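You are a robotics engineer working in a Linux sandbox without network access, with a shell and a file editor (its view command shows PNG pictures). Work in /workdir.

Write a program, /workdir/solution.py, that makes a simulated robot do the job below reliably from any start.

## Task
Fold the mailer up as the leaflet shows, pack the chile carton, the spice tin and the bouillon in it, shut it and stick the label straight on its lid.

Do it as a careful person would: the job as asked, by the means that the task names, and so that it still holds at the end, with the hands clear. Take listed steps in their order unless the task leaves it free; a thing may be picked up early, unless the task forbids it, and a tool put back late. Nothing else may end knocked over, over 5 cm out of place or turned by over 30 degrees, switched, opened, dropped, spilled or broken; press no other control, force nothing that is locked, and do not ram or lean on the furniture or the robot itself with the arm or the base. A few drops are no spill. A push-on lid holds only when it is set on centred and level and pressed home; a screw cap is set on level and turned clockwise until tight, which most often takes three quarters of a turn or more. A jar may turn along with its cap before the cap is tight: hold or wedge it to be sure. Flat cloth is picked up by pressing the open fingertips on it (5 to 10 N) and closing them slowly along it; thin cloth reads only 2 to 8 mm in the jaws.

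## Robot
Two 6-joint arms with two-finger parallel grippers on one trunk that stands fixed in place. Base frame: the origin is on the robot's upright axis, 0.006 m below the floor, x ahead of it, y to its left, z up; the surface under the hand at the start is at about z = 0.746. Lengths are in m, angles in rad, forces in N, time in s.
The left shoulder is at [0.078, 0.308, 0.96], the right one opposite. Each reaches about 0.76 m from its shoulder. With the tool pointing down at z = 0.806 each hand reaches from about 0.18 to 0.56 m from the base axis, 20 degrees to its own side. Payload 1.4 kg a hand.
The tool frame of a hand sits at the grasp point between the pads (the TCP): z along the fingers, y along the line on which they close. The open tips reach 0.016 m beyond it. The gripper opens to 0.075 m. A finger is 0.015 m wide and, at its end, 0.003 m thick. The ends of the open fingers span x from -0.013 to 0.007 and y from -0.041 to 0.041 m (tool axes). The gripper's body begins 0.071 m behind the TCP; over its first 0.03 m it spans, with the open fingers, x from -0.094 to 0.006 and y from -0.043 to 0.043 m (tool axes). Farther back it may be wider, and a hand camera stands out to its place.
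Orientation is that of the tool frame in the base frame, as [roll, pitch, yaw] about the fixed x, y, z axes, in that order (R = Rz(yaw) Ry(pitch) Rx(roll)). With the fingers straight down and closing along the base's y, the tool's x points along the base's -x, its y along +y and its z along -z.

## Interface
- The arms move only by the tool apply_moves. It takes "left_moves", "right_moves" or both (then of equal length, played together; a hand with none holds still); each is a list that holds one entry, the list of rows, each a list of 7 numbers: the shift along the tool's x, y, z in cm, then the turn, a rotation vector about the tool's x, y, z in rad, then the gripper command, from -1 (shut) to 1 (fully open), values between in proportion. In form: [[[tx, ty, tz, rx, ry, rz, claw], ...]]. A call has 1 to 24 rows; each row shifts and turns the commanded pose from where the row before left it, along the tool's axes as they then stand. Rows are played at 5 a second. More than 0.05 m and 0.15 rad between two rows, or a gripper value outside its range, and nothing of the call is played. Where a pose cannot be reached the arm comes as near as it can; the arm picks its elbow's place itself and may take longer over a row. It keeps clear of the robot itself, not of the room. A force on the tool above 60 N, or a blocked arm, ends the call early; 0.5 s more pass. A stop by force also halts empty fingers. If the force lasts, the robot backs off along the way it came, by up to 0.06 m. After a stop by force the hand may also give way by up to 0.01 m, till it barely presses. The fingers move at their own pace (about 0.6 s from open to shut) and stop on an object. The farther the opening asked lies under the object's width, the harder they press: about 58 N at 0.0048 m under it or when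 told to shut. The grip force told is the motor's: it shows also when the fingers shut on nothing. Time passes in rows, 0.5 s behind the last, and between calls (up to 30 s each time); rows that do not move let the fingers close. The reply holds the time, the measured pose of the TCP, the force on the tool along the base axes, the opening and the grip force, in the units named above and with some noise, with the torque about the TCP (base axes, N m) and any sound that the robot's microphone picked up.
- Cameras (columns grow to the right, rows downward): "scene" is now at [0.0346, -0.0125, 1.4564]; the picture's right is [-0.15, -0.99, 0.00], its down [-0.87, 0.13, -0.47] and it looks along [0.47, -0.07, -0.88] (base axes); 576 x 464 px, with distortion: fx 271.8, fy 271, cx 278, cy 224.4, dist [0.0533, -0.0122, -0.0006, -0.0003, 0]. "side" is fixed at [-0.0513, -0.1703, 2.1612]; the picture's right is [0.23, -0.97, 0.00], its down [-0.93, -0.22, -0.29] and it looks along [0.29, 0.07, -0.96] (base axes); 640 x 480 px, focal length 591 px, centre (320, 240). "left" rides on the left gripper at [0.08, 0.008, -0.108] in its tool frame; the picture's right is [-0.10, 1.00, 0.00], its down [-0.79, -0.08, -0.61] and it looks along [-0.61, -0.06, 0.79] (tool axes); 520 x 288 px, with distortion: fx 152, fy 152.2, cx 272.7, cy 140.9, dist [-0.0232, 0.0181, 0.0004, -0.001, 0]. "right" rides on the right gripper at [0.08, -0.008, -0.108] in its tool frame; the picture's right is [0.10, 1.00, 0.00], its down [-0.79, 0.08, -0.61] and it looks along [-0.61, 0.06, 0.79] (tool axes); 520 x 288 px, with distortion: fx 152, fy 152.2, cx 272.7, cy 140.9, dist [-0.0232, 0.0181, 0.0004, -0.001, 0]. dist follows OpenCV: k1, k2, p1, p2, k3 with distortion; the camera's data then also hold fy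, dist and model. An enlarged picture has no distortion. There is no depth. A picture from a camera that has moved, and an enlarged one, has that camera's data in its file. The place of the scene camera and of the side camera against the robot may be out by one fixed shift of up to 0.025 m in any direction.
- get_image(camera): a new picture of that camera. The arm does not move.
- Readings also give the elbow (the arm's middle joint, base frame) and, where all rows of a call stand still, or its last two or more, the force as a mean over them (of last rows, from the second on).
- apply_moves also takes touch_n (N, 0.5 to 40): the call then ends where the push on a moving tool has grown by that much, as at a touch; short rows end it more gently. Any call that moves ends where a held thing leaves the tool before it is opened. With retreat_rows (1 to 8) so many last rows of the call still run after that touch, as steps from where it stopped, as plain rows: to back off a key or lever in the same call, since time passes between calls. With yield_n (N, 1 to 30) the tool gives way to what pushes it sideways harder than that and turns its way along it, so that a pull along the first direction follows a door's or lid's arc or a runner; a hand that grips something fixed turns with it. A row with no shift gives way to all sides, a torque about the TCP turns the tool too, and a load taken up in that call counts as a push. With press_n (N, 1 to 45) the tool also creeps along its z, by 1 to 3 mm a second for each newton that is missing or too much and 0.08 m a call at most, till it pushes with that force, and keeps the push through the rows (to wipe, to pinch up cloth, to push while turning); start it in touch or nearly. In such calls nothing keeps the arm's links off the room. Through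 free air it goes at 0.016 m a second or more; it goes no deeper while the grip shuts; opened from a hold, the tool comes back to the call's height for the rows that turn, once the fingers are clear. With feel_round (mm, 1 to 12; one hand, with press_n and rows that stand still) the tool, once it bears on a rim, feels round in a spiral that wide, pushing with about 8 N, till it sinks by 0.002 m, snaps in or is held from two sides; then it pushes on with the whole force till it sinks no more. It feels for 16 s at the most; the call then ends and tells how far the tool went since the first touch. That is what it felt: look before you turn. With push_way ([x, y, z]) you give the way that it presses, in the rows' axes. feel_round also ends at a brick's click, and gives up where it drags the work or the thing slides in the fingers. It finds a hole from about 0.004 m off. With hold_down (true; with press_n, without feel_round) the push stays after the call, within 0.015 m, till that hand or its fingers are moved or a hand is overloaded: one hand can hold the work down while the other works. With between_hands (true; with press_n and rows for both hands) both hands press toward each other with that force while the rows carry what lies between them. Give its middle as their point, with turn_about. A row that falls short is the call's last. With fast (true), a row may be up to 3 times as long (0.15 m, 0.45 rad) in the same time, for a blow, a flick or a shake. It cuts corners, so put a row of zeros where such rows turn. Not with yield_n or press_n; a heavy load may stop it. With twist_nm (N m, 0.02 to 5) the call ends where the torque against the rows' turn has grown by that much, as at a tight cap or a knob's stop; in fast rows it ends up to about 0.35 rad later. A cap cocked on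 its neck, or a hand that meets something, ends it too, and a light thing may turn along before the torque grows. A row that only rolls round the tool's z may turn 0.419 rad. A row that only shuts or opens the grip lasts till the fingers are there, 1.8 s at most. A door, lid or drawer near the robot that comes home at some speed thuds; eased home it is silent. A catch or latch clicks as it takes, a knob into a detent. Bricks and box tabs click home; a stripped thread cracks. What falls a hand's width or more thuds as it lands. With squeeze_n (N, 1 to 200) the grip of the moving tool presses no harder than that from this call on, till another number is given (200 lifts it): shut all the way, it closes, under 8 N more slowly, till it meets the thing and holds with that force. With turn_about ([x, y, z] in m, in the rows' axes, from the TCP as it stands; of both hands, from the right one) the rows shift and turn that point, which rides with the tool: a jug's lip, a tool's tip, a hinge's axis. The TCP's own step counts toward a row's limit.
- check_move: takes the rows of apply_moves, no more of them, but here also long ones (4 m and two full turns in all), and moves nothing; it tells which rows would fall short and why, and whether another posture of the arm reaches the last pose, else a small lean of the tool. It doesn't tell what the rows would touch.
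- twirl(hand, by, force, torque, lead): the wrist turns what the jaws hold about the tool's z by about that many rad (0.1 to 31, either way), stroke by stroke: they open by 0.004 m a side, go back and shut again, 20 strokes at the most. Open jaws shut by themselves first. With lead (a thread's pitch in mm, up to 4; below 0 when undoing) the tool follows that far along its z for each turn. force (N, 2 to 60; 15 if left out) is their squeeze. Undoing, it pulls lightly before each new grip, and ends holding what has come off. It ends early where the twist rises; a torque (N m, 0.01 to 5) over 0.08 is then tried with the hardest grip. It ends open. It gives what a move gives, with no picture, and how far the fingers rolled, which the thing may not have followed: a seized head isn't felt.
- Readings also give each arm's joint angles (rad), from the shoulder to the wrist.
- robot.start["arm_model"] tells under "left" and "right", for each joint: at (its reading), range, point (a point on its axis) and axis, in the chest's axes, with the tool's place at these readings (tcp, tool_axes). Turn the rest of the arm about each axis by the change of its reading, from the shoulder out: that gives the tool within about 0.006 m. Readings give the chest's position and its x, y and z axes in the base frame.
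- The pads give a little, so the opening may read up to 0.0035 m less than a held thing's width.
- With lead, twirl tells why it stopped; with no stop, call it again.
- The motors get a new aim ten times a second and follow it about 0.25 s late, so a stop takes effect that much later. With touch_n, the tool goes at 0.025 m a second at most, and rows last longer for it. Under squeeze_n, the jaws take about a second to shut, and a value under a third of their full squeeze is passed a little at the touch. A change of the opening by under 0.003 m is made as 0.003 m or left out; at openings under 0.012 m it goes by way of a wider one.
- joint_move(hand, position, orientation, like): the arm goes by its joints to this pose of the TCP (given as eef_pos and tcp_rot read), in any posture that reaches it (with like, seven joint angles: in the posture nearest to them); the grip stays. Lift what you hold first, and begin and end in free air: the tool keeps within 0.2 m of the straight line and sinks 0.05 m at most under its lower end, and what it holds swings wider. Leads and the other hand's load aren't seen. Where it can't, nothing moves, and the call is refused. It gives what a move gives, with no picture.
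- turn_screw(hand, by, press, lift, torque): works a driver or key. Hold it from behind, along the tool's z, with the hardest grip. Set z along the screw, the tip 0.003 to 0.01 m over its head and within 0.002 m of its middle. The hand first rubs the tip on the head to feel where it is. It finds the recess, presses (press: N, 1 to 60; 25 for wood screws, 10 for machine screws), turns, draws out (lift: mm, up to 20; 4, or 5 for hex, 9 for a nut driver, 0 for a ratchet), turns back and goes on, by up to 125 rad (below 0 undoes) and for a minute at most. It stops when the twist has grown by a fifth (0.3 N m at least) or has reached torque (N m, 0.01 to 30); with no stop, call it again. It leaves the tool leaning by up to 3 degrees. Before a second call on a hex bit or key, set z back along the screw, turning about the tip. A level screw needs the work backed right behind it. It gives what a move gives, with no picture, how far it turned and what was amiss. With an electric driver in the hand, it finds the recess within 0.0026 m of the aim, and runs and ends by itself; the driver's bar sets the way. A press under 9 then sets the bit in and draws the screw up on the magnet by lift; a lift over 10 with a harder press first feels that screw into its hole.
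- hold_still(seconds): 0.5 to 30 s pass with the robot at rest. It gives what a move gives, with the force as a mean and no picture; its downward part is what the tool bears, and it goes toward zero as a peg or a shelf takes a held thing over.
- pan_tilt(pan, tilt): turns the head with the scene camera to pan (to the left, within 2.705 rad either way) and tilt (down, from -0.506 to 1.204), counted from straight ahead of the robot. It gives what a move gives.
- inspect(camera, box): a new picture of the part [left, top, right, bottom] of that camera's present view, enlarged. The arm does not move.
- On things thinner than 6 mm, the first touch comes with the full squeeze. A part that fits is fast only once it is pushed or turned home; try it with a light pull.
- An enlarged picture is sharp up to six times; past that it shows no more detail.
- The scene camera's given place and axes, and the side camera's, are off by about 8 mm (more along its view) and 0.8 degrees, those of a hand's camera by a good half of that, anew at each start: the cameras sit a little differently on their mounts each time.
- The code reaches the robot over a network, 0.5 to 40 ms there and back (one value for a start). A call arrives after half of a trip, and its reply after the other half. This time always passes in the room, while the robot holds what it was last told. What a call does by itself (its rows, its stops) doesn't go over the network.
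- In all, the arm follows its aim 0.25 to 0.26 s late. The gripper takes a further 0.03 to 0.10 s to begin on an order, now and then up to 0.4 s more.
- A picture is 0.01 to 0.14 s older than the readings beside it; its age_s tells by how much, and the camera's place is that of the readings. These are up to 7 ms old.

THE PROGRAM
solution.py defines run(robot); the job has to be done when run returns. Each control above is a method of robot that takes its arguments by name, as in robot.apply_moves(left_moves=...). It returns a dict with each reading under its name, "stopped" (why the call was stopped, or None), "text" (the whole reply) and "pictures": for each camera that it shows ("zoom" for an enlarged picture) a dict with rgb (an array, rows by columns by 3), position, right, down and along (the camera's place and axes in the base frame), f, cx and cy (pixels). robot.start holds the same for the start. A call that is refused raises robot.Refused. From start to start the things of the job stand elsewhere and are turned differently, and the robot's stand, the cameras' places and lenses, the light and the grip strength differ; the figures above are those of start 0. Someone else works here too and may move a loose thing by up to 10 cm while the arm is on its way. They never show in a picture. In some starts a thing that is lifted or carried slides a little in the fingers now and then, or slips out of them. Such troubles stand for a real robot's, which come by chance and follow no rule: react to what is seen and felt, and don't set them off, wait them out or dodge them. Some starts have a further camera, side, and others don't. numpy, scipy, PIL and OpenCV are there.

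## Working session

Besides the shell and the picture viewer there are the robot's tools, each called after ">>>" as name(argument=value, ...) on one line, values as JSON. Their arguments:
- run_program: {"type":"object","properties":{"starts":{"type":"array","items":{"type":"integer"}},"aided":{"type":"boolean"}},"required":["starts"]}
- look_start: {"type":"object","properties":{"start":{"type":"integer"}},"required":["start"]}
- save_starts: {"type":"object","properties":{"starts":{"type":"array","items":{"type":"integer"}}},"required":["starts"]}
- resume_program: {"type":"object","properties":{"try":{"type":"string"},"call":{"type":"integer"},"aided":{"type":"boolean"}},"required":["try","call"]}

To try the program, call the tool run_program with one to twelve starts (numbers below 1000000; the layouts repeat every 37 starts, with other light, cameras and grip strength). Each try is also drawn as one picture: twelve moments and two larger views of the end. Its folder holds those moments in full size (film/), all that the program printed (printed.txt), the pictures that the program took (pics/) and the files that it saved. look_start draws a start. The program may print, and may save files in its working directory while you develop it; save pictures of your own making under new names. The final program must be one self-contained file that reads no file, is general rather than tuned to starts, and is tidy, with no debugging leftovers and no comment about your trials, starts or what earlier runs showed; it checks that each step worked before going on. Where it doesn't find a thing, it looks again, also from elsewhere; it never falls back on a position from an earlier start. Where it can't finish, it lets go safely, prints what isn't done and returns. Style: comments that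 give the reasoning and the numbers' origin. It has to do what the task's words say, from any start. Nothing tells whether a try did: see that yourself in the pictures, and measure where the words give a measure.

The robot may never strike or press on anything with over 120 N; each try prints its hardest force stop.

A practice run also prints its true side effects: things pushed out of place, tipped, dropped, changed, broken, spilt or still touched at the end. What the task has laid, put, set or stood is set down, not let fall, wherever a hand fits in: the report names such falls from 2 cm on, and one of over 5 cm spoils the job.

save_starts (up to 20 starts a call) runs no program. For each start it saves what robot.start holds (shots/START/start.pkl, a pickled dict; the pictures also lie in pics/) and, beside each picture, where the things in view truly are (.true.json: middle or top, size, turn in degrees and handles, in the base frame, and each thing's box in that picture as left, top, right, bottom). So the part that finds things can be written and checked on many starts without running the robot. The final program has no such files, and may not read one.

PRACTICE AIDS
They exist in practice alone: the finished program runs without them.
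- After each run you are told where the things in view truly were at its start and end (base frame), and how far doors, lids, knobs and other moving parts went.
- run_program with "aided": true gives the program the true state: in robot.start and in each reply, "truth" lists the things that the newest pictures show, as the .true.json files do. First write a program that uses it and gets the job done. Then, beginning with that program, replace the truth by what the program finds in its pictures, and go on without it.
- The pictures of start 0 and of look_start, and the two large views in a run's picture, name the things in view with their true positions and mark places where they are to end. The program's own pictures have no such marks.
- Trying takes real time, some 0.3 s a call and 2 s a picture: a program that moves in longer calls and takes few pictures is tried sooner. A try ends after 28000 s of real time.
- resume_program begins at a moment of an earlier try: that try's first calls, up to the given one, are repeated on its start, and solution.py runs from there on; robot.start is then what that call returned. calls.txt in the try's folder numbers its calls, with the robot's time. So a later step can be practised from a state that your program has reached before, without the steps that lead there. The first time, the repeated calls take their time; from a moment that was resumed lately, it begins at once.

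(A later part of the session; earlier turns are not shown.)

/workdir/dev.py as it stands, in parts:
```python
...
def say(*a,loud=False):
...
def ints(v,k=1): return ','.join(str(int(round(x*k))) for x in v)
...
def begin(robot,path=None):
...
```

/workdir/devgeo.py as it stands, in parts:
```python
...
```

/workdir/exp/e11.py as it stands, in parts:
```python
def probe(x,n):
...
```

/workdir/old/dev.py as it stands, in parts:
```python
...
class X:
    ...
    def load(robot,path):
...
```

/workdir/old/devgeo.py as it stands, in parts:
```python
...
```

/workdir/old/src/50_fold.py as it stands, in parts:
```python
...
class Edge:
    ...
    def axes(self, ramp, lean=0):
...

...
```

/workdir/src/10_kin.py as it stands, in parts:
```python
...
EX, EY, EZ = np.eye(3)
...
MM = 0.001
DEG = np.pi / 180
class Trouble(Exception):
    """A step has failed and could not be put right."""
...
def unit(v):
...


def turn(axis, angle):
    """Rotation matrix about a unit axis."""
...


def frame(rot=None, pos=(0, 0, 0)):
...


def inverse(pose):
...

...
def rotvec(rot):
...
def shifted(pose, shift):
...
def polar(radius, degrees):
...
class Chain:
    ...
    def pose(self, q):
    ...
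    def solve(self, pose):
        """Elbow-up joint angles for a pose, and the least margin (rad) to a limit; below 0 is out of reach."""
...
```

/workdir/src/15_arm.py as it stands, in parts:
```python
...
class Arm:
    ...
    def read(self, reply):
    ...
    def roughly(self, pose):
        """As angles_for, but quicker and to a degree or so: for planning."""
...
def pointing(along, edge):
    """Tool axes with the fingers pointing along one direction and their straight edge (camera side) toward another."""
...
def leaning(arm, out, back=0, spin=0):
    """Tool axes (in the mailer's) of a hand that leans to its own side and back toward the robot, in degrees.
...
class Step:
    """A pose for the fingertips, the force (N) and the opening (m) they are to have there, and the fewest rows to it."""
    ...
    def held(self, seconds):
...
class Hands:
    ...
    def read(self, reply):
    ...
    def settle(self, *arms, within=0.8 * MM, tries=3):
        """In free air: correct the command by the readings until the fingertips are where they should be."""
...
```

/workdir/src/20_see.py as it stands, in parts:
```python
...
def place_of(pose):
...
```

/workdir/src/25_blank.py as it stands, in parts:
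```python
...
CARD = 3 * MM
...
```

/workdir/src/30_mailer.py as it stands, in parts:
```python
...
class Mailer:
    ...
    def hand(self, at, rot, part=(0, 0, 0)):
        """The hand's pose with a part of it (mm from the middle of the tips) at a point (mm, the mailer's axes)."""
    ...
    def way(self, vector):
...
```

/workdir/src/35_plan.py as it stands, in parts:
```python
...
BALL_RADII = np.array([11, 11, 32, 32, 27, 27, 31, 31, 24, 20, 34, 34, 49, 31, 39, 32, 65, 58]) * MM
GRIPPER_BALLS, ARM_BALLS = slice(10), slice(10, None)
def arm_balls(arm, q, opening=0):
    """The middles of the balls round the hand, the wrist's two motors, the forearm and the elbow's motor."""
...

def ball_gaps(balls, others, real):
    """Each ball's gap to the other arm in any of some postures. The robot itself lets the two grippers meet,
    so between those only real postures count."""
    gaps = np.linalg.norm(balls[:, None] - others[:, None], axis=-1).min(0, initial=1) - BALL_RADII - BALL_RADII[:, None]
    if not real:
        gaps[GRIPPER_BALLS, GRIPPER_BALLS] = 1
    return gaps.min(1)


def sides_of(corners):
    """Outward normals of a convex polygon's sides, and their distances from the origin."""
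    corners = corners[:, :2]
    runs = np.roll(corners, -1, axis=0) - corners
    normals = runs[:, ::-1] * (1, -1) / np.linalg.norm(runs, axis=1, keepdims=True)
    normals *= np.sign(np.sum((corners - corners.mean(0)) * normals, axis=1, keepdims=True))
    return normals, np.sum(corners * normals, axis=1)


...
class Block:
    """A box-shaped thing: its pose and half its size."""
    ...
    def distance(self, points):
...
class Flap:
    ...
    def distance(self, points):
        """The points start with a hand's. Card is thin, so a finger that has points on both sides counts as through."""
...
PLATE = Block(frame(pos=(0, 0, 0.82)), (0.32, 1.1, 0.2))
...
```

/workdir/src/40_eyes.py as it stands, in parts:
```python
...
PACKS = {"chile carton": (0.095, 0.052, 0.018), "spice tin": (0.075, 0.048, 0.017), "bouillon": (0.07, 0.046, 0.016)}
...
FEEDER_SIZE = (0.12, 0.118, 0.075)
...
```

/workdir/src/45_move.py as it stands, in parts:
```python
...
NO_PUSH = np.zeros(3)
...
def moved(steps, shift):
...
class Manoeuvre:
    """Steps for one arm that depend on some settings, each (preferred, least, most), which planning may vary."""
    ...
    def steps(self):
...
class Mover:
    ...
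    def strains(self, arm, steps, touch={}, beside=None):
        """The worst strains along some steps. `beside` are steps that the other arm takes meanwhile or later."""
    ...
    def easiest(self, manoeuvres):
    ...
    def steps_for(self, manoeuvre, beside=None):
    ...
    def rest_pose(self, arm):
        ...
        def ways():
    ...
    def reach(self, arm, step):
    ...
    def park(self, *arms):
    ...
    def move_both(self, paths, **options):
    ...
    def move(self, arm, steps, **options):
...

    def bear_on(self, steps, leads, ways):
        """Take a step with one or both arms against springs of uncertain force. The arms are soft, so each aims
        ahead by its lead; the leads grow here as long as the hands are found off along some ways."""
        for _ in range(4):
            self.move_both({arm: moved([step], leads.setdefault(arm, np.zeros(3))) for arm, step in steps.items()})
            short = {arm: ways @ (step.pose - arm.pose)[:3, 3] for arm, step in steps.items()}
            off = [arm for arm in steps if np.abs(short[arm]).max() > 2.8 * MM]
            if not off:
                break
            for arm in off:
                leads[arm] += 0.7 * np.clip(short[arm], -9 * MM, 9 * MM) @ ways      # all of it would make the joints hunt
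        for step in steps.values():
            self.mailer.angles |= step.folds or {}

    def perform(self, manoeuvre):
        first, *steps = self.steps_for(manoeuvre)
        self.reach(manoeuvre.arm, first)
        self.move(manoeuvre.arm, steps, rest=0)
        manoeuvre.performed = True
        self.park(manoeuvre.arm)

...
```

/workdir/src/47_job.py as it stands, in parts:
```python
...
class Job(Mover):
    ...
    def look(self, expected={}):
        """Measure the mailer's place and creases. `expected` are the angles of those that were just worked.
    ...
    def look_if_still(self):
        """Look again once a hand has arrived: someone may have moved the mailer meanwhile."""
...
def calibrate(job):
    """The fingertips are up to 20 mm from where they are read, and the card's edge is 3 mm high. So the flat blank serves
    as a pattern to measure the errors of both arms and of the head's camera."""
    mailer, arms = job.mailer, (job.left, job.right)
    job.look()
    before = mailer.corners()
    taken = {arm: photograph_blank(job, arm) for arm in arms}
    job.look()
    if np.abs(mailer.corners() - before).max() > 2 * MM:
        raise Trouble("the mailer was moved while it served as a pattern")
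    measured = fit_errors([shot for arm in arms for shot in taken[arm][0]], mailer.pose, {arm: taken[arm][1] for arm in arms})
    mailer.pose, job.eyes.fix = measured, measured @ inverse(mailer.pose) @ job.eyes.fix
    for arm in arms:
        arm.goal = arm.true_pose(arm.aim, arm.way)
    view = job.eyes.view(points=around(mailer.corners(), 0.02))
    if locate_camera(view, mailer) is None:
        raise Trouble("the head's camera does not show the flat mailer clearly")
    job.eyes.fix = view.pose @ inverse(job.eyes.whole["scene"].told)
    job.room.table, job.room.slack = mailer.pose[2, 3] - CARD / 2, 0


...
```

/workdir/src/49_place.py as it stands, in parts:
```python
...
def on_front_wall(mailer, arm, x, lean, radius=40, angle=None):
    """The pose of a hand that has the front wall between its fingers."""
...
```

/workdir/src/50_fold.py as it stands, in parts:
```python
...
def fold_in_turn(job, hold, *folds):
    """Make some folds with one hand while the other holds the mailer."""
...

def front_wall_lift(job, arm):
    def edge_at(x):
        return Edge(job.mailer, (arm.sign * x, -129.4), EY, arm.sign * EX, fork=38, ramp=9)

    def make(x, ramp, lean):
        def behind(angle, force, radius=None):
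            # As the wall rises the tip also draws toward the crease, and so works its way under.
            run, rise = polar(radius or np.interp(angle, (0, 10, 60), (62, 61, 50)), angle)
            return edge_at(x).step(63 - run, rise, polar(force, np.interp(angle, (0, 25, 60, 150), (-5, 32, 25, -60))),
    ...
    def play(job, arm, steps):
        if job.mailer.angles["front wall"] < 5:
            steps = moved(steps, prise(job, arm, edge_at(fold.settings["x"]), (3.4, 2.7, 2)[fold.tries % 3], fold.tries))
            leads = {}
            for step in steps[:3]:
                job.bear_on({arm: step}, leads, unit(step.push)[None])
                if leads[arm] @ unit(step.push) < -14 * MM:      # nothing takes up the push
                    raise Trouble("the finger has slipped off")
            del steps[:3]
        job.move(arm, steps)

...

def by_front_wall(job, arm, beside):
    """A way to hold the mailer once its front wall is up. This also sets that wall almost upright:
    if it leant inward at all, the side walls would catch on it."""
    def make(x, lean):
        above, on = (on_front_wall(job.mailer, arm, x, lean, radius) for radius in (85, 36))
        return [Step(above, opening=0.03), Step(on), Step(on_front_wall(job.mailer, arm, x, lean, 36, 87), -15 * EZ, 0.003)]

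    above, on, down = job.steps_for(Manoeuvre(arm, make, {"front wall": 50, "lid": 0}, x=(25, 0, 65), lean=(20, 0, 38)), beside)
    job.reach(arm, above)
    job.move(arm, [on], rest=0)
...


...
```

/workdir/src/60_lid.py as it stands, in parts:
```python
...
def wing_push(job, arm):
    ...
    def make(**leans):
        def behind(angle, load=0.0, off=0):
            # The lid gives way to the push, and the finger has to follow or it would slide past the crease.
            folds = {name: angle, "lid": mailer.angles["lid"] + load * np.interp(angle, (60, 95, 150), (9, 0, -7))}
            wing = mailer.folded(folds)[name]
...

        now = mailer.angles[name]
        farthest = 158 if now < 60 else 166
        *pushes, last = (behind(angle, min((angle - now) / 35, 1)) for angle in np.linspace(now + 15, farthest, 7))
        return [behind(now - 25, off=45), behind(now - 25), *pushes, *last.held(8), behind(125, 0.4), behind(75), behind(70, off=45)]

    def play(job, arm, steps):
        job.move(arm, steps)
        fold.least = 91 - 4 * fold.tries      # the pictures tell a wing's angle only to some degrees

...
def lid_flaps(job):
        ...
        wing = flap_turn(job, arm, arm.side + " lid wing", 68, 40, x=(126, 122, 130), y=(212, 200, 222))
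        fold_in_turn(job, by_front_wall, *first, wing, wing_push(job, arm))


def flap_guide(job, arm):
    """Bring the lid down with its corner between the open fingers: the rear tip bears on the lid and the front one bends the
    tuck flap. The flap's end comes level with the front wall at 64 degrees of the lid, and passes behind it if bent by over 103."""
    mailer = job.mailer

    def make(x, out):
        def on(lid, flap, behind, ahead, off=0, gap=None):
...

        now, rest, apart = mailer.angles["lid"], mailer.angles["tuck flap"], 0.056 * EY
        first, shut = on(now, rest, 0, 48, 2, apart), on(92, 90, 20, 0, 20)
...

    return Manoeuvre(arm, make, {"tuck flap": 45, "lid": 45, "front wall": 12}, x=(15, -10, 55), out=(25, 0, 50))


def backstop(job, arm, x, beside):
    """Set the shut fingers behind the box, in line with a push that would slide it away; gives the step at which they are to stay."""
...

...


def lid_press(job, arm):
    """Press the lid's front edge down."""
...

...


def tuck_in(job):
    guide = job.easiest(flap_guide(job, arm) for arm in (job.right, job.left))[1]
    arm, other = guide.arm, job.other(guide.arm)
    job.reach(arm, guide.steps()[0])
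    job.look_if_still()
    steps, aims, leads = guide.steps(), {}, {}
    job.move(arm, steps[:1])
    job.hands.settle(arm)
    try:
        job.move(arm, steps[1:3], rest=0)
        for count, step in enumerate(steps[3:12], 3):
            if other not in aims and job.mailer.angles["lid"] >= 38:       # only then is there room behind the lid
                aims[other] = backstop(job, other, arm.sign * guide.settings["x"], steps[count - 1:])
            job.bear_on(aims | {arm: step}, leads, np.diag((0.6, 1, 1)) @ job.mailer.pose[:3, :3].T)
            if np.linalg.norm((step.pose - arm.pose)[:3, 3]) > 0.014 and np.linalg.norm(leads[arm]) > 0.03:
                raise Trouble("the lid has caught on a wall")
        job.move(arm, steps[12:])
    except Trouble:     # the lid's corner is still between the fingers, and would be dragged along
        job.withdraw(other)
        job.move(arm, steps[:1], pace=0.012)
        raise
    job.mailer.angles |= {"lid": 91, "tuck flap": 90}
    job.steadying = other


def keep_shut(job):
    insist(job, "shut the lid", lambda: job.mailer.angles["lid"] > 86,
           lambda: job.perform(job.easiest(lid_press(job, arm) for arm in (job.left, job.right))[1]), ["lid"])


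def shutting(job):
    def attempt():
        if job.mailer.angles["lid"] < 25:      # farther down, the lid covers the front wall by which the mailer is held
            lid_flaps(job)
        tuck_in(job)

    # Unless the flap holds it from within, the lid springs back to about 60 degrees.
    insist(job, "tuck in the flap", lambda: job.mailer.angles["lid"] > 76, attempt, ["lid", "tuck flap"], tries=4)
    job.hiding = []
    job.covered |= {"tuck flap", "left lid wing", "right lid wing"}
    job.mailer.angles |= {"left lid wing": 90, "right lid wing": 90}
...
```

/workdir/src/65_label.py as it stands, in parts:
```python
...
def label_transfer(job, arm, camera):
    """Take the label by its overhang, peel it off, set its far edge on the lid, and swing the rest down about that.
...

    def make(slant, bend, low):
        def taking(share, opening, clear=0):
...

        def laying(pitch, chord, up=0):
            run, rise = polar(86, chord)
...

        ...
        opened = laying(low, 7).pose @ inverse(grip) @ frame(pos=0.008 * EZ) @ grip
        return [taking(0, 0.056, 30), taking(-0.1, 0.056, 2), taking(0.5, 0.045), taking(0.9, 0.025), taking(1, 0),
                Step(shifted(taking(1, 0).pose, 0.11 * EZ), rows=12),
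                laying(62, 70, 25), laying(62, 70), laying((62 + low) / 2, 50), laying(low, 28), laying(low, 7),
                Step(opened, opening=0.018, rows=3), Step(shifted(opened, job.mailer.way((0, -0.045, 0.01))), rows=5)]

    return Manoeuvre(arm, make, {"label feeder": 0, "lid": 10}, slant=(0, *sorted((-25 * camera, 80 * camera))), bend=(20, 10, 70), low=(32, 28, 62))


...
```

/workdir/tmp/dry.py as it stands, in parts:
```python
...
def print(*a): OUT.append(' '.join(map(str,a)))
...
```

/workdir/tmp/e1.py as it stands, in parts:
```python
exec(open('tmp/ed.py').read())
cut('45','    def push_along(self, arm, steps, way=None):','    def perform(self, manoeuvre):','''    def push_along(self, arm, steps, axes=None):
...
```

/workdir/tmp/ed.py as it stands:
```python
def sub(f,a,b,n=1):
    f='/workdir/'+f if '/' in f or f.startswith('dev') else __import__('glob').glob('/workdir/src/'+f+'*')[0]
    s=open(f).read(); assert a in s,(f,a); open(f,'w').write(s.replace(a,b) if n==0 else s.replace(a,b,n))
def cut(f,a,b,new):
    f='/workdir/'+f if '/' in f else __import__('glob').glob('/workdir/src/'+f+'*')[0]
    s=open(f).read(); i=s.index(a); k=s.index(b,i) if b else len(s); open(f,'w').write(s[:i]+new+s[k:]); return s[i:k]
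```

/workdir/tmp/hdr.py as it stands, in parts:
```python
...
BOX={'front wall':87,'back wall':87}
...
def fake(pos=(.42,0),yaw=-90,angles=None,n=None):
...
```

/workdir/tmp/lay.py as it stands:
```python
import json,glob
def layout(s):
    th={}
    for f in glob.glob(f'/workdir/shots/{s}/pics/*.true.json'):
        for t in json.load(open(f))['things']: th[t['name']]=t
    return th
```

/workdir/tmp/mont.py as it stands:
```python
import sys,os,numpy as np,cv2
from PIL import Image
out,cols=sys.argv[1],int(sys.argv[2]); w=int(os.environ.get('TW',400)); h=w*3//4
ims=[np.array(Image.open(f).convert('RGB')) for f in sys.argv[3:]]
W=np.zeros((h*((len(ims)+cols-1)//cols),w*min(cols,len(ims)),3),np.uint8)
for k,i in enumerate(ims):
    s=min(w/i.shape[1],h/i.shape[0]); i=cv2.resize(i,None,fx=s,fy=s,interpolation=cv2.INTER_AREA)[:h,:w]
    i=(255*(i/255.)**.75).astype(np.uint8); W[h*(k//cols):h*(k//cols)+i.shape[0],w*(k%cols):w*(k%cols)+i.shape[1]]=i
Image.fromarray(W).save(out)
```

```bash
cd /workdir && cat > tmp/p1.py <<'E'
exec(open('tmp/ed.py').read())
cut('45','    def bear_on(','    def perform(','''    def rub(self, steps):
        """Take one step with card sliding between the fingers, which the robot takes for a lost load and stops."""
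        for _ in range(4):
            try:
                return self.move_both({arm: [step] for arm, step in steps.items()})
            except Trouble as trouble:
                if "left the tool" not in str(trouble):
                    raise

    def bear_on(self, steps, ways, leads):
        """Take a step with one or both arms against springs of uncertain force. The arms are soft, so each aims
        ahead by its lead; that grows here as long as the hand is found off along one of its ways."""
        for _ in range(4):
            self.rub({arm: moved([step], leads.setdefault(arm, np.zeros(3)))[0] for arm, step in steps.items()})
            short = {arm: ways[arm] @ (step.pose - arm.pose)[:3, 3] for arm, step in steps.items()}
            off = [arm for arm in steps if np.abs(short[arm]).max() > 2.8 * MM]
            if not off:
                break
            for arm in off:     # correcting all of it would make the joints hunt
                leads[arm] = np.clip(leads[arm] + 0.7 * np.clip(short[arm], -9 * MM, 9 * MM) @ ways[arm], -0.028, 0.028)
        for step in steps.values():
            self.mailer.angles |= step.folds or {}

''')
sub('50','''            leads = {}
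            for step in steps[:3]:
                job.bear_on({arm: step}, leads, unit(step.push)[None])
                if leads[arm] @ unit(step.push) < -14 * MM:      # nothing takes up the push
                    raise Trouble("the finger has slipped off")
            del steps[:3]
''','''            push_along(job, arm, steps[:3])
            del steps[:3]
''')
sub('50','''def front_wall_lift(job, arm):''','''def push_along(job, arm, steps):
    """Work against a spring of uncertain force. Where the hand falls short it pushes harder from then on,
    by the 0.2 N a mm with which the arms give way."""
    more = 0
    for step in steps:
        for _ in range(3):
            job.move(arm, [Step(step.pose, step.push + more * unit(step.push), rows=step.rows)])
            short = (step.pose - arm.pose)[:3, 3] @ unit(step.push) / MM
            if short < 2.5:
                break
            more += 0.2 * min(short, 6)
        if short < -13:      # nothing takes up the push
            raise Trouble("the finger has slipped off")


def front_wall_lift(job, arm):''')
sub('50','''    if it leant inward at all, the side walls would catch on it."""
    def make(x, lean):''','''    if it leant inward at all, the side walls would catch on it. Once those lock it, a lean outward would tip the box."""
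    def make(x, lean):''')
sub('50','''on_front_wall(job.mailer, arm, x, lean, 36, 87), -15 * EZ, 0.003)]

''','''on_front_wall(job.mailer, arm, x, lean, 36, upright), -force * EZ, 0.003)]

    upright, force = (92, 20) if job.hiding else (87, 15)
''')
sub('60','''mailer.angles["lid"] + load * np.interp(angle, (60, 95, 150), (9, 0, -7))}''','''mailer.angles["lid"] + load * np.interp(angle, (60, 95, 150), (9, 0, -7 - deeper))}''')
sub('60','''        farthest = 158 if now < 60 else 166
''','''        deeper = min(0.6 * fold.tries, 1.2) * np.clip(92 - now, 0, 18)       # a degree of the lid makes about one of the wing's rest
''')
sub('60','np.linspace(now + 15, farthest, 7))','np.linspace(now + 15, 158, 7))')
sub('60','''91 - 4 * fold.tries      #''','''max(90 - 3 * fold.tries, 82)      #''')
sub('47','''    job.room.table, job.room.slack = mailer.pose[2, 3] - CARD / 2, 0
''','''    table = mailer.pose[2, 3] - CARD / 2
    for thing in job.room.things.values():
        thing.pose = shifted(thing.pose, (table - job.room.table) * EZ)
    job.room.table, job.room.slack = table, 0
''')
E
python3 tmp/p1.py; grep -n "hiding" src/*.py | cut -c1-150
cat > exp/pr2.py <<'E'
def run(robot):
    j=begin(robot); L,R=j.left,j.right; rng=np.random.default_rng(int(robot.start['left_eef_pos'][0]*1e4)); out=[]
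    j.hands.move({a:Step(j.rest_pose(a),opening=0) for a in (L,R)},pace=.04,by_joints=True)
    def row(a,b): d=inverse(a)@b; return [*map(float,100*d[:3,3]),*map(float,rotvec(d[:3,:3])),-1.0]
    seeds=pickle.load(open('/workdir/tmp/seeds.pkl','rb')); t0=time.time()
    while len(out)<700:
        if len(out)%3==0:
            s=seeds[rng.integers(len(seeds))]; Q={a:q+rng.normal(0,1,6)*(.06,.08,.1,.12,.12,.3) for a,q in zip((L,R),s)}; T={a:a.chain.pose(Q[a]) for a in Q}
        else:
            T={}; c=np.array([rng.uniform(.27,.5),rng.uniform(-.2,.2),rng.uniform(.76,.9)])
            for a in (L,R):
                sg=-a.sign; z=np.array([rng.uniform(-.6,1.5),-sg*rng.uniform(-.4,1.5),-1]); b=np.pi-sg*rng.uniform(-1.2,2.6)
                T[a]=frame(pointing(z,np.array([np.cos(b),np.sin(b),0])),c+[rng.uniform(-.1,.1),sg*rng.uniform(-.03,.09),rng.uniform(-.05,.05)])
        S={a:a.chain.solve(T[a]) for a in T}
        if min(s[1] for s in S.values())<.08: continue
        B={a:arm_balls(a,S[a][0],.075) for a in T}
        if min((PLATE.distance(b)-BALL_RADII).min() for b in B.values())<.02: continue
        G=np.linalg.norm(B[L][:,None]-B[R],axis=-1)-BALL_RADII-BALL_RADII[:,None]; G[:10,:10]=1
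        if not -.005<G.min()<.075: continue
        try: r=robot.check_move(left_moves=[[row(L.command,T[L])]],right_moves=[[row(R.command,T[R])]])
        except robot.Refused as e: continue
        out.append((T[L],T[R],-1,-1,r['text']))
    pickle.dump(out,open('probe.pkl','wb')); say(time.time()-t0)
E
cat >> tmp/b4.py <<'E'
    SE=globals().setdefault('SE',[]); SE+=[(j.left.roughly(s.pose)[0],j.right.chain.solve(j.right.command)[0]) for s in st[:1]]
pickle.dump(SE,open('tmp/seeds.pkl','wb')); print(SE)
E
python3 tmp/b4.py 2>&1 | tail -3 | cut -c1-400; ./mk exp/pr2.py
```

```text
src/47_job.py:13:        self.hiding = []            # the corners, in its frame, of things that lie in or on the mailer
src/47_job.py:89:                for corners in self.hiding:
src/49_packs.py:175:    job.hiding = [carry(inverse(job.mailer.pose), job.room.things.pop(name).corners(3 * MM)) for name in PACKS]
src/50_fold.py:156:    upright, force = (92, 20) if job.hiding else (87, 15)
src/60_lid.py:157:    job.hiding = []
src/65_label.py:106:    job.hiding.append(grid_mm((-60, 75), (-58, 58), (LID_TOP,)))
yaw-fa3:53 yaw-elbow:76 yaw-fa2:90 pitch-fa3:92 | yaw-cam:70 mot1-cam:92 yaw-fa3:99 yaw-elbow:107 | 
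yaw-fa3:46 yaw-elbow:71 yaw-fa2:88 pitch-fa3:90 | yaw-cam:75 yaw-fa3:90 mot1-cam:92 yaw-elbow:101 | 
[(array([ 0.9294,  0.4901,  2.0638,  0.5717,  1.7076, -0.6051]), array([0.5596, 1.5074, 0.946 , 0.8221, 1.1536, 0.2966])), (array([ 0.9409,  0.5422,  1.9534,  0.6075,  1.7164, -0.5506]), array([0.5019, 1.4363, 1.0491, 0.7839, 1.1812, 0.3425]))]
```

```bash
cd /workdir && cat > tmp/p1.py <<'E'
exec(open('tmp/ed.py').read())
sub('50','''    upright, force = (92, 20) if job.hiding else (87, 15)
''','')
sub('50','def by_front_wall(job, arm, beside):','def by_front_wall(job, arm, beside, upright=87, force=15):')
sub('50',' Once those lock it, a lean outward would tip the box."""','"""')
sub('60','''        fold_in_turn(job, by_front_wall, *first''','''        # The front wall is locked by now: holding it with a lean outward would tip the box.
        fold_in_turn(job, partial(by_front_wall, upright=92, force=20), *first''')
E
python3 tmp/p1.py; head -14 src/10_kin.py; ./mk exp/pr2.py
```

```text
from contextlib import contextmanager, suppress
from functools import lru_cache
from itertools import product

import cv2
import numpy as np
from scipy.optimize import least_squares
from scipy.spatial.transform import Rotation

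SIDES = ("left", "right")
EX, EY, EZ = np.eye(3)
NO_MOVE = np.eye(4)
MM = 0.001
DEG = np.pi / 180
```

>>> run_program(starts=[19,26], aided=true)

```text
start 19: the program ran to its end; ended at 33 s after 701 calls; force stops 0; side effects: none; picture: runs/081_start19/film.png
truly, at the start (base frame, m): mailer middle [0.323, 0.05, 0.733], turned -109.0 degrees; chile carton middle [0.702, 0.245, 0.741], turned 44.0 degrees; mailer inside top [0.327, 0.049, 0.735], turned -109.0 degrees; spice tin middle [0.459, 0.337, 0.74], turned -64.0 degrees; bouillon middle [0.259, -0.247, 0.74], turned 8.0 degrees; label middle [0.449, -0.305, 0.807], turned -80.0 degrees; mailer right outer wall middle [0.278, -0.077, 0.733], turned to 0.0 degrees (shut 90.0, open 0.0); mailer right wall top middle [0.266, -0.11, 0.733], turned to 0.0 degrees (shut 90.0, open 0.0); mailer right inner wall middle [0.255, -0.143, 0.733], turned to 0.0 degrees (shut 90.0, open 0.0); mailer right front ear middle [0.188, -0.04, 0.733], turned to -0.0 degrees (shut 90.0, open 0.0); mailer right back ear middle [0.371, -0.105, 0.733], turned to 0.0 degrees (shut 90.0, open 0.0); mailer front wall middle [0.231, 0.083, 0.733], turned to 0.0 degrees (shut 90.0, open 0.0); mailer back wall middle [0.416, 0.017, 0.733], turned to -0.0 degrees (shut 90.0, open 0.0); mailer right lid wing middle [0.469, -0.124, 0.733], turned to 0.0 degrees (shut 90.0, open 0.0); mailer lid middle [0.506, -0.015, 0.733], turned to -0.0 degrees (shut 90.0, open 0.0); mailer left inner wall middle [0.391, 0.242, 0.733], turned to 0.0 degrees (shut 90.0, open 0.0)
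truly, at the end (base frame, m): mailer middle [0.323, 0.05, 0.733], turned -109.0 degrees; chile carton middle [0.702, 0.245, 0.741], turned 44.0 degrees; mailer inside top [0.327, 0.049, 0.735], turned -109.0 degrees; spice tin middle [0.459, 0.337, 0.74], turned -64.0 degrees; bouillon middle [0.259, -0.247, 0.74], turned 8.0 degrees; label middle [0.449, -0.305, 0.807], turned -80.0 degrees; label feeder middle [0.481, -0.299, 0.769], turned -80.0 degrees; mailer left inner wall middle [0.391, 0.242, 0.733], turned to 0.0 degrees (shut 90.0, open 0.0); mailer left front ear middle [0.275, 0.205, 0.733], turned to -0.0 degrees (shut 90.0, open 0.0); mailer left wall top middle [0.38, 0.21, 0.733], turned to 0.0 degrees (shut 90.0, open 0.0); mailer left outer wall middle [0.368, 0.177, 0.733], turned to 0.0 degrees (shut 90.0, open 0.0); mailer right inner wall middle [0.255, -0.143, 0.733], turned to 0.0 degrees (shut 90.0, open 0.0); mailer right wall top middle [0.266, -0.11, 0.733], turned to 0.0 degrees (shut 90.0, open 0.0); mailer right back ear middle [0.371, -0.105, 0.733], turned to 0.0 degrees (shut 90.0, open 0.0); mailer left back ear middle [0.458, 0.14, 0.733], turned to 0.0 degrees (shut 90.0, open 0.0); mailer right outer wall middle [0.278, -0.077, 0.733], turned to 0.0 degrees (shut 90.0, open 0.0)
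truly, parts that move: mailer right outer wall turns from 90 (shut) to 0 (open) degrees: 0 at the start, 0 to 0 on the way, 0 at the end; mailer right wall top turns from 90 (shut) to 0 (open) degrees: 0 at the start, 0 to 0 on the way, 0 at the end; mailer right inner wall turns from 90 (shut) to 0 (open) degrees: 0 at the start, 0 to 0 on the way, 0 at the end; mailer right front ear turns from 90 (shut) to 0 (open) degrees: -0 at the start, -0 to -0 on the way, -0 at the end; mailer right back ear turns from 90 (shut) to 0 (open) degrees: 0 at the start, 0 to 0 on the way, 0 at the end; mailer front wall turns from 90 (shut) to 0 (open) degrees: 0 at the start, 0 to 0 on the way, 0 at the end; mailer back wall turns from 90 (shut) to 0 (open) degrees: -0 at the start, -0 to -0 on the way, -0 at the end; mailer right lid wing turns from 90 (shut) to 0 (open) degrees: 0 at the start, 0 to 0 on the way, 0 at the end

start 26: the program ran to its end; ended at 28 s after 701 calls; force stops 0; side effects: none; picture: runs/081_start26/film.png
truly, at the start (base frame, m): mailer middle [0.365, -0.021, 0.74], turned -47.0 degrees; chile carton middle [0.57, 0.318, 0.748], turned 170.0 degrees; mailer inside top [0.368, -0.019, 0.742], turned -47.0 degrees; spice tin middle [0.334, 0.288, 0.747], turned 146.0 degrees; bouillon middle [0.266, -0.206, 0.747], turned 60.0 degrees; label middle [0.242, -0.361, 0.814], turned -98.0 degrees; mailer left back ear middle [0.348, 0.14, 0.74], turned to 0.0 degrees (shut 90.0, open 0.0); mailer left lid wing middle [0.43, 0.197, 0.74], turned to 0.0 degrees (shut 90.0, open 0.0); mailer left outer wall middle [0.273, 0.078, 0.74], turned to 0.0 degrees (shut 90.0, open 0.0); mailer left wall top middle [0.25, 0.103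, 0.74], turned to 0.0 degrees (shut 90.0, open 0.0); mailer left inner wall middle [0.226, 0.128, 0.74], turned to 0.0 degrees (shut 90.0, open 0.0); mailer back wall middle [0.437, 0.046, 0.74], turned to -0.0 degrees (shut 90.0, open 0.0); mailer lid middle [0.508, 0.111, 0.74], turned to 0.0 degrees (shut 90.0, open 0.0); mailer front wall middle [0.294, -0.088, 0.74], turned to 0.0 degrees (shut 90.0, open 0.0); mailer right front ear middle [0.383, -0.182, 0.74], turned to -0.0 degrees (shut 90.0, open 0.0); mailer left front ear middle [0.206, 0.008, 0.74], turned to -0.0 degrees (shut 90.0, open 0.0)
truly, at the end (base frame, m): mailer middle [0.365, -0.021, 0.74], turned -47.0 degrees; chile carton middle [0.57, 0.318, 0.748], turned 170.0 degrees; mailer inside top [0.368, -0.019, 0.742], turned -47.0 degrees; spice tin middle [0.334, 0.288, 0.747], turned 146.0 degrees; bouillon middle [0.266, -0.206, 0.747], turned 60.0 degrees; label middle [0.242, -0.361, 0.814], turned -98.0 degrees; label feeder middle [0.275, -0.366, 0.776], turned -98.0 degrees; mailer right front ear middle [0.383, -0.182, 0.74], turned to -0.0 degrees (shut 90.0, open 0.0); mailer left lid wing middle [0.43, 0.197, 0.74], turned to 0.0 degrees (shut 90.0, open 0.0); mailer left back ear middle [0.348, 0.14, 0.74], turned to 0.0 degrees (shut 90.0, open 0.0); mailer left inner wall middle [0.226, 0.128, 0.74], turned to 0.0 degrees (shut 90.0, open 0.0); mailer left wall top middle [0.25, 0.103, 0.74], turned to 0.0 degrees (shut 90.0, open 0.0); mailer front wall middle [0.294, -0.088, 0.74], turned to 0.0 degrees (shut 90.0, open 0.0); mailer right inner wall middle [0.504, -0.171, 0.74], turned to 0.0 degrees (shut 90.0, open 0.0); mailer right wall top middle [0.481, -0.146,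 0.74], turned to 0.0 degrees (shut 90.0, open 0.0); mailer left outer wall middle [0.273, 0.078, 0.74], turned to 0.0 degrees (shut 90.0, open 0.0)
truly, parts that move: mailer left back ear turns from 90 (shut) to 0 (open) degrees: 0 at the start, 0 to 0 on the way, 0 at the end; mailer left lid wing turns from 90 (shut) to 0 (open) degrees: 0 at the start, 0 to 0 on the way, 0 at the end; mailer left outer wall turns from 90 (shut) to 0 (open) degrees: 0 at the start, 0 to 0 on the way, 0 at the end; mailer left wall top turns from 90 (shut) to 0 (open) degrees: 0 at the start, 0 to 0 on the way, 0 at the end; mailer left inner wall turns from 90 (shut) to 0 (open) degrees: 0 at the start, 0 to 0 on the way, 0 at the end; mailer back wall turns from 90 (shut) to 0 (open) degrees: -0 at the start, -0 to -0 on the way, -0 at the end; mailer lid turns from 90 (shut) to 0 (open) degrees: 0 at the start, 0 to 0 on the way, 0 at the end; mailer front wall turns from 90 (shut) to 0 (open) degrees: 0 at the start, 0 to 0 on the way, 0 at the end
```

```bash
cd /workdir && sed -i 's/from functools import lru_cache/from functools import lru_cache, partial/' src/10_kin.py; cat > tmp/b8.py <<'E'
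exec(open('/workdir/tmp/hdr.py').read())
import collections
j=fake(); L,R=j.left,j.right
P=sum((pickle.load(open(f,'rb')) for f in glob.glob('runs/081*/probe.pkl')+['runs/020_start31/probe.pkl']),[])
P=[p for p in P if 'body' not in p[4] and ('other arm' in p[4] or 'every' in p[4])]
y=np.array(['other arm' in p[4] for p in P]); N='f1 f2 m1 m2 b1 b2 b3 b4 cam stalk mot1 mot2 pitch yaw fa1 fa2 fa3 elbow x1 x2 x3 x4'.split()
Q=[[a.chain.solve(p[i])[0] for i,a in enumerate((L,R))] for p in P]
B=np.array([[arm_balls(a,q[i],0 if k<1400 else .0) for i,a in enumerate((L,R))] for k,q in enumerate(Q)])
def gaps(B,Rr):
    G=np.linalg.norm(B[:,0,:,None]-B[:,1,None],axis=-1)-Rr-Rr[:,None]; G[:,:10,:10]=1; return G
G=gaps(B,BALL_RADII); g=G.min((1,2))*1000; n=len(BALL_RADII)
if __name__=='__main__':
  for lo in range(-10,80,10): m=(g>=lo)&(g<lo+10); print(lo,m.sum(),y[m].sum(),end=' | ')
  print(); C=collections.defaultdict(list)
  for k in np.flatnonzero(y&(g>20)): i=G[k].argmin(); C['-'.join(sorted((N[i//n],N[i%n])))].append(round(g[k]))
  for k,v in C.items(): print(k,sorted(v)[::max(1,len(v)//8)],len(v))
  print(L.chain.points, L.chain.axes)
E
python3 tmp/b8.py
```

```text
-10 88 56 | 0 199 76 | 10 209 43 | 20 234 7 | 30 249 1 | 40 196 0 | 50 199 1 | 60 174 0 | 70 141 0 | 
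fa3-yaw [20, 20, 22, 22, 22, 25] 6
cam-mot1 [54] 1
b4-mot1 [21] 1
b3-mot1 [37] 1
[[0.06   0.3    0.9192]
 [0.08   0.3    0.9601]
 [0.08   0.3    1.2241]
 [0.325  0.2999 1.2841]
 [0.399  0.3    1.3235]
 [0.4343 0.3001 1.2841]] [[ 0.      0.     -1.    ]
 [-0.      1.      0.    ]
 [-0.      1.      0.    ]
 [-0.      1.     -0.    ]
 [ 0.      0.      1.    ]
 [-1.      0.      0.0001]]
```

```bash
cd /workdir && cat > tmp/p1.py <<'E'
exec(open('tmp/ed.py').read())
cut('35','def ball_gaps(','def sides_of(','''def ball_gaps(balls, others, real):
    """Each ball's gap to the other arm in any of some postures. The robot itself lets the two grippers meet, so between
    those only real postures count. For the rest it refuses under 25 mm: these gaps are counted short, to be safe."""
    gaps = np.linalg.norm(balls[:, None] - others[:, None], axis=-1).min(0, initial=1) - BALL_RADII - BALL_RADII[:, None] - 0.011
    gaps[GRIPPER_BALLS, GRIPPER_BALLS] += 0.011 if real else 1
    return gaps.min(1)


''')
sub('60','''passes behind it if bent by over 103."""
    mailer = job.mailer
''','''passes behind it if bent by over 103."""
    mailer = job.mailer
    now, rest = mailer.angles["lid"], mailer.angles["tuck flap"]
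''')
cut('60','        now, rest, apart =','    return Manoeuvre(arm, make, {"tuck flap": 45','''        # At first the front tip works alone, and the lid follows by about half of what the flap is bent.
        first, second = (on(max(now, min(now + lid, 54)), rest + flap, 0, 44, off, 0.066 * EY) for lid, flap, off in ((0, 0, 2), (10, 24, 0)))
        bending = [on(max(lid, now, min(now + 22, 54)), *more) for lid, *more in (
            (22, 100, 20, 44), (30, 103, 24, 45), (38, 106, 28, 45), (44, 112, 32, 44), (50, 118, 37, 42), (56, 120, 40, 41),
            (62, 120, 40, 39), (68, 118, 40, 37), (74, 111, 40, 34))]
        shut = on(92, 90, 20, 0, 20)
        return [*moved([first], 0.03 * EZ), first, second, *bending, on(78, 100, 35, 15, 15),
                *Step(shut.pose, -11 * EZ, shut.opening, 8, shut.folds).held(8), shut, *moved([shut], 0.05 * EZ)]

''')
cut('60','def backstop(','def lid_press(','''def stop_finger(job, arm, end, x):
    """Set the shut fingers against the front wall (`end` is -1) or the back wall (1), in line with a push that would slide the box."""
    def make(x, out, back, spin):
        return [Step(job.mailer.hand((x, end * y, z), leaning(arm, out, back, spin)), opening=0, rows=3) for y, z in ((90, 75), (90, 44), (71, 44))]

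    return Manoeuvre(arm, make, dict.fromkeys(("lid", "back wall", "front wall"), 25),
                     x=(x, x - 25, x + 25), out=(40, 0, 75), back=(10 - 10 * end, -20, 45), spin=(70, -90, 130))


''')
cut('60','def tuck_in(','def keep_shut(','''def tuck_in(job):
    """The box is light: the guiding hand first draws it forward and later pushes it back, unless the other hand is in the way."""
    def guided(steps, end, later=[]):
        above, near, on = job.steps_for(stop_finger(job, other, end, arm.sign * guide.settings["x"]), [Step(arm.goal), *steps, *later])
        job.reach(other, above)
        job.move(other, [near, on], rest=0)
        axes, leads[other] = mailer.pose[:3, :3].T, np.zeros(3)
        for step in steps:
            job.bear_on({arm: step, other: on}, {arm: np.diag((0.6, 1, 1)) @ axes, other: axes[1:2]}, leads)
            if np.linalg.norm((step.pose - arm.pose)[:3, 3]) > 0.014 and np.linalg.norm(leads[arm]) > 0.025:
                raise Trouble("the lid has caught on a wall")
        for step in later:
            job.rub({arm: step})
        job.move(other, [near], rest=0)

    guide, mailer, leads = job.easiest(flap_guide(job, arm) for arm in (job.right, job.left))[1], job.mailer, {}
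    arm, other, before = guide.arm, job.other(guide.arm), mailer.angles["lid"]
    job.reach(arm, guide.steps()[0])
    job.look_if_still()
    steps = guide.steps()
    job.move(arm, steps[:1])
    job.hands.settle(arm)
    change = next(count for count, step in enumerate(steps[1:], 2) if step.folds["lid"] >= 38)      # only then is there room behind the lid
    try:
        job.move(arm, steps[1:2], rest=0)
        if change > 2:
            guided(steps[2:change], -1)
            job.park(other)
            job.look()
            mailer.angles |= steps[change - 1].folds
            steps = guide.steps()
        guided(steps[change:12], 1, steps[12:])
    except Trouble:     # the lid's corner is still between the fingers, and would be dragged along
        job.rub({arm: Step(arm.pose, NO_PUSH, 0.075, 4)})
        job.rub({arm: Step(frame(steps[0].pose[:3, :3], (*arm.pose[:2, 3], job.room.table + 0.24)), rows=12)})
        mailer.angles |= {"lid": max(before, 0.55 * mailer.angles["lid"]), "tuck flap": 70}
        raise
    mailer.angles |= {"lid": 91, "tuck flap": 90}


''')
E
python3 tmp/p1.py; S=6 ./dry "range(0,37,3)" "[packed,shutting]"
```

```text
0 place 41,0,-88; at 41,0,-88; by_front_wall r tuck:6; by_front_wall l tuck:8 22s
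3 place 41,0,-88; at 41,0,-88; by_front_wall l tuck:8; stop_finger r lid:7 30s
6 place 41,0,-88; at 41,0,-88; by_front_wall r tuck:12 27s
9 place 41,0,-88; at 41,0,-88; by_front_wall l tuck:8; stop_finger r B:4 lid:5 30s
12 place 41,3,-88; at 41,3,-88; place 41,0,-88; by_front_wall r tuck:9; stop_finger r lid:8 27s
15 place 41,0,-88; at 41,0,-88; by_front_wall r tuck:12 27s
18 place 41,0,-88; at 41,0,-88; by_front_wall r tuck:12 28s
21 place 41,0,-88; at 41,0,-88; by_front_wall l tuck:8; stop_finger r lid:7 27s
24 place 41,0,-88; at 41,0,-88; by_front_wall l tuck:8; stop_finger r lid:7 30s
27 place 41,0,-88; at 41,0,-88; by_front_wall r tuck:12 29s
30 place 42,-6,-88; at 42,-6,-88; place 41,0,-88; flap_turn r reach:16 tuck:5; stop_finger l lid:10 35s
33 place 41,13,-88; at 41,13,-88; place 41,10,-88; flap_turn l reach:17 tuck:12; stop_finger r B:7 lid:12 32s
36 place 41,0,-88; at 41,0,-88; by_front_wall l tuck:8; stop_finger r B:4 lid:5 30s
```

```bash
cd /workdir && cat > tmp/p1.py <<'E'
exec(open('tmp/ed.py').read())
sub('60','''    job.look_if_still()
    steps = guide.steps()
''','''    job.look_if_still()
    steps, job.steadying = guide.steps(), other
''')
E
python3 tmp/p1.py; S=8 ./dry "range(37)" "[shut,labelling]" | sed 's/place [-0-9,]*; //g;s/ [0-9]*s$//' | tr '\n' '|' | cut -c1-3000
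```

```text
0 at 41,0,-88; L r 0,26,39|1 at 41,0,-88; L r 0,20,39|2 at 41,7,-88; L r 0,64,40|3 at 41,0,-88; label_transfer r reach:12; L r 25,41,39|4 at 41,-2,-88; L r -10,36,39|5 at 42,-6,-88; L r 18,20,37|6 at 41,0,-88; L r 0,20,40|7 at 41,0,-88; L r 5,34,40|8 at 41,6,-88; L r 0,26,39|9 at 41,0,-88; L r 0,32,38|10 at 41,0,-88; L r 21,44,36|11 at 41,0,-88; L r 0,20,39|12 at 41,3,-88; L r 0,23,40|13 at 41,-2,-88; L r 25,33,37|14 at 41,0,-88; label_transfer r plate:5 reach:15; L r 20,70,35|15 at 41,0,-88; L r -16,36,38|16 at 41,3,-88; L l -10,20,40|17 at 41,0,-88; L l -32,42,39|18 at 41,0,-88; L r 0,20,40|19 at 41,0,-88; L r 18,32,40|20 at 41,4,-88; L r 0,20,39|21 at 41,0,-88; label_transfer r reach:9; L r 25,36,37|22 at 42,4,-88; L r 5,30,37|23 at 41,0,-88; label_transfer r reach:12; L r 25,21,39|24 at 41,0,-88; L r 0,29,39|25 at 40,6,-88; L r 0,17,41|26 at 41,0,-88; label_transfer l plate:65; L l -66,70,41; T bring_label l 0,65,65|27 at 41,0,-88; L r 0,20,39|28 at 40,0,-88; label_transfer r reach:18; L r 25,36,43|29 at 41,1,-88; L r 0,26,39|30 at 42,-6,-88; L r 18,32,35|31 at 41,0,-88; L r 0,48,39|32 at 41,0,-88; L r 0,59,37|33 at 41,13,-88; L l 21,20,32|34 at 41,0,-88; L r 0,20,40|35 at 41,0,-88; label_transfer r reach:14; L r 25,53,42|36 at 41,0,-88; L r -10,32,38|
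```

```bash
cd /workdir && cat > tmp/b9.py <<'E'
exec(open('/workdir/tmp/hdr.py').read())
print(fake().right.chain.limits.T)
for n in eval(sys.argv[1]):
    j=fake((.41,0),-88,BOX|{'lid':91,'tuck flap':90,'left lid wing':90,'right lid wing':90},n=n); [j.room.things.pop(k) for k in PACKS]
    f=j.room.things['label feeder']; j.room.things['label feeder']=Block(f.pose,FEEDER_SIZE); print(n,ints(place_of(f.pose)*(100,100,1/DEG)))
    for arm in (j.right,j.left)[:int(sys.argv[2])]:
      for cam in (1,-1):
        m=label_transfer(j,arm,cam); o=[]
        for sl in np.array([-25,0,25,50,80])*cam:
            def mar(st): 
                r=min((arm.roughly(s.pose) for s in st),key=lambda r:r[1]); q=r[0]; d=np.minimum(q-arm.chain.limits[:,0],arm.chain.limits[:,1]-q); return r[1],d.argmin()+1
            b=max(range(10,91,10),key=lambda b:mar(m.make(sl,b,35)[:6])[0]); l=max(range(28,63,8),key=lambda l:mar(m.make(sl,b,l)[6:])[0])
            st=m.make(sl,b,l); W=j.strains(arm,st,m.touch); W.pop('reach')
            o.append('%d: b%d %.2f/J%d l%d %.2f/J%d'%(sl,b,*mar(st[:6]),l,*mar(st[6:]))+''.join(f' {k[:3]}{v:.0f}' for k,v in W.items() if v>4))
        print(' ',arm.side[0],cam,' | '.join(o))
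E
python3 tmp/b9.py "[21,28,14]" 1; python3 tmp/b9.py "[26]" 2
```

```text
[[-2.5831 -1.5359  0.0349 -1.5359  0.0349 -2.0595]
 [ 3.0194  2.0595  3.0543  1.5359  3.1067  2.0595]]
21 40,-60,-93
  r 1 -25: b30 0.08/J6 l28 -0.55/J4 pla42 lid5 lef5 lef5 | 0: b10 0.01/J6 l28 0.61/J4 pla104 | 25: b10 -0.49/J6 l60 0.78/J3 pla17 | 50: b40 -0.65/J4 l60 0.49/J3 | 80: b20 -2.04/J4 l60 0.27/J4 pla55 tab13
  r -1 25: b30 0.21/J4 l28 0.08/J6 pla30 | 0: b50 0.79/J4 l28 -0.23/J6 pla24 | -25: b70 0.83/J3 l60 -0.67/J6 | -50: b90 0.76/J3 l28 -1.47/J6 pla14 lab24 | -80: b80 0.33/J4 l28 -4.31/J4 pla36 tab39 lab12 fro7 lid17 tuc9 lef5 lef9 lef8 lef8
28 45,-33,-48
  r 1 -25: b30 -0.16/J6 l28 -0.37/J4 pla55 lid5 lef5 lef5 | 0: b90 -0.43/J6 l36 0.68/J4 pla13 lab22 | 25: b10 -0.25/J4 l60 0.75/J3 | 50: b40 -0.59/J4 l60 0.47/J3 | 80: b20 -1.29/J4 l60 0.18/J4 tab13
  r -1 25: b40 0.01/J4 l28 0.08/J6 pla48 | 0: b50 0.70/J4 l28 -0.23/J6 pla36 | -25: b80 0.70/J3 l60 -0.67/J6 lab9 | -50: b90 0.42/J3 l28 -1.30/J6 pla15 lab24 | -80: b90 -0.18/J4 l28 -4.26/J4 pla38 tab44 lab29 fro7 lid17 tuc9 lef5 lef9 lef8 lef8
14 31,-50,-77
  r 1 -25: b90 -0.43/J6 l28 -0.50/J4 pla52 lab26 lid5 lef5 lef5 | 0: b10 -0.14/J6 l36 0.62/J4 pla120 | 25: b20 -0.22/J4 l60 0.77/J3 pla84 | 50: b40 -0.55/J4 l60 0.48/J3 pla28 | 80: b10 -1.02/J4 l60 0.25/J4 pla43 tab24
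  r -1 25: b60 -0.05/J4 l28 0.08/J6 pla35 | 0: b40 0.52/J4 l28 -0.23/J6 pla52 | -25: b90 0.55/J3 l60 -0.67/J6 pla17 lab23 | -50: b90 0.15/J3 l28 -1.43/J6 pla28 lab24 | -80: b90 -0.85/J4 l28 -4.30/J4 pla81 tab46 lab29 fro7 lid17 tuc9 lef5 lef9 lef8 lef8
[[-2.5831 -1.5359  0.0349 -1.5359  0.0349 -2.0595]
 [ 3.0194  2.0595  3.0543  1.5359  3.1067  2.0595]]
26 27,-37,-98
  r 1 -25: b80 0.27/J3 l28 -0.44/J4 pla57 lab10 lid5 lef5 lef5 | 0: b90 0.21/J4 l36 0.65/J4 pla54 lab22 | 25: b10 0.12/J4 l60 0.76/J3 pla180 | 50: b10 -0.04/J4 l60 0.48/J3 pla181 tab9 | 80: b10 -0.26/J4 l60 0.22/J4 pla162 tab23
  r -1 25: b50 0.33/J4 l28 0.08/J6 pla112 | 0: b80 0.25/J3 l28 -0.23/J6 pla76 lab8 | -25: b80 0.19/J3 l60 -0.67/J6 pla61 lab9 | -50: b10 0.13/J4 l28 -1.37/J6 pla177 tab9 | -80: b10 -0.08/J4 l28 -4.28/J4 pla135 tab23 fro7 lid17 tuc9 lef5 lef9 lef8 lef8
  l 1 -25: b10 0.17/J6 l28 -0.03/J6 pla156 lid5 lef5 lef5 | 0: b10 -1.01/J6 l28 -0.41/J6 pla162 | 25: b30 -7.22/J4 l60 -0.79/J6 pla141 | 50: b20 -11.66/J4 l28 -2.23/J6 pla170 | 80: b20 -15.91/J4 l28 -5.23/J4 pla164 lid15 tuc8 rig8 rig6 rig11 rig11 rig10
  l -1 25: b40 -10.78/J4 l28 -1.28/J4 pla122 | 0: b10 -4.29/J5 l28 0.55/J4 pla155 | -25: b10 0.13/J2 l60 0.86/J3 pla178 | -50: b50 1.03/J2 l60 0.52/J3 pla92 | -80: b90 0.67/J4 l60 0.09/J4 pla53 tab44 lab29
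```

```bash
cd /workdir && cat > tmp/p1.py <<'E'
exec(open('tmp/ed.py').read())
cut('65','    def make(slant, bend, low):','        def laying(','''    def make(slant, bend, high, low):
        def taking(share, opening, under=0, back=0):
            """Near the robot the hand cannot come level: then the lower finger bends the overhang up to meet the other.
            That finger may be some mm `under` the label's edge, and drawn `back`."""
            run, rise = polar(36, share * bend)
            edge = frame(turn(EX, -bend * DEG), np.array([0, -14 - run, rise]) * MM)
            return Step(label @ edge @ frame(pos=(0, -back * MM, opening / 2 - under * MM)) @ grip, None, opening, 3)

''')
cut('65','        return [taking(0, 0.056, 30)','                Step(opened, opening=0.018','''        hanging = np.interp(high, (38, 62), (50, 70))       # the label droops in the fingers
        under = np.interp(bend, (50, 75), (9, 6))
        return [taking(0, 0.056, under, 28), taking(0, 0.056, under, bend / 12), taking(0.5, 0.045), taking(0.9, 0.025), taking(1, 0),
                Step(shifted(taking(1, 0).pose, 0.11 * EZ), rows=12),
                laying(high, hanging, 25), laying(high, hanging), laying((high + low) / 2, (hanging + 28) / 2), laying(low, 28), laying(low, 7),
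''')
sub('65','''bend=(20, 10, 70), low=(32, 28, 62))''','''
                     bend=(20, 10, 75), high=(62, 38, 62), low=(32, 28, 62))''')
sub('65','80 * camera))), \n','80 * camera))),\n')
E
python3 tmp/p1.py;  S=5 ./dry "[2,3,14,17,21,23,26,28,32,35,10,13]" "[shut,labelling]" | sed 's/place [-0-9,]*; //g;s/ [0-9]*s$//' | tr '\n' '|' | cut -c1-3000; python3 tmp/mont.py tmp/m.png 2 runs/080_start17/pics/855_zoom.png runs/080_start17/pics/863_zoom.png
```

```text
2 at 41,7,-88; L r 0,57,62,40|3 at 41,0,-88; L r -25,67,53,40|10 at 41,0,-88; L r 0,46,62,36|13 at 41,-2,-88; label_transfer r reach:7; L r 25,34,61,37|14 at 41,0,-88; label_transfer r reach:15; L r 21,64,62,36|17 at 41,0,-88; L r 0,46,62,39|21 at 41,0,-88; label_transfer r reach:10; L r 25,36,61,37|23 at 41,0,-88; label_transfer r reach:11; L r -25,42,55,40|26 at 41,0,-88; label_transfer r plate:45; L r -17,75,62,32; T bring_label r 0,45,45|28 at 40,0,-88; label_transfer r reach:18; L r 25,35,62,43|32 at 41,0,-88; L r -21,46,58,35|35 at 41,0,-88; label_transfer r reach:14; L r 25,49,62,42|
```

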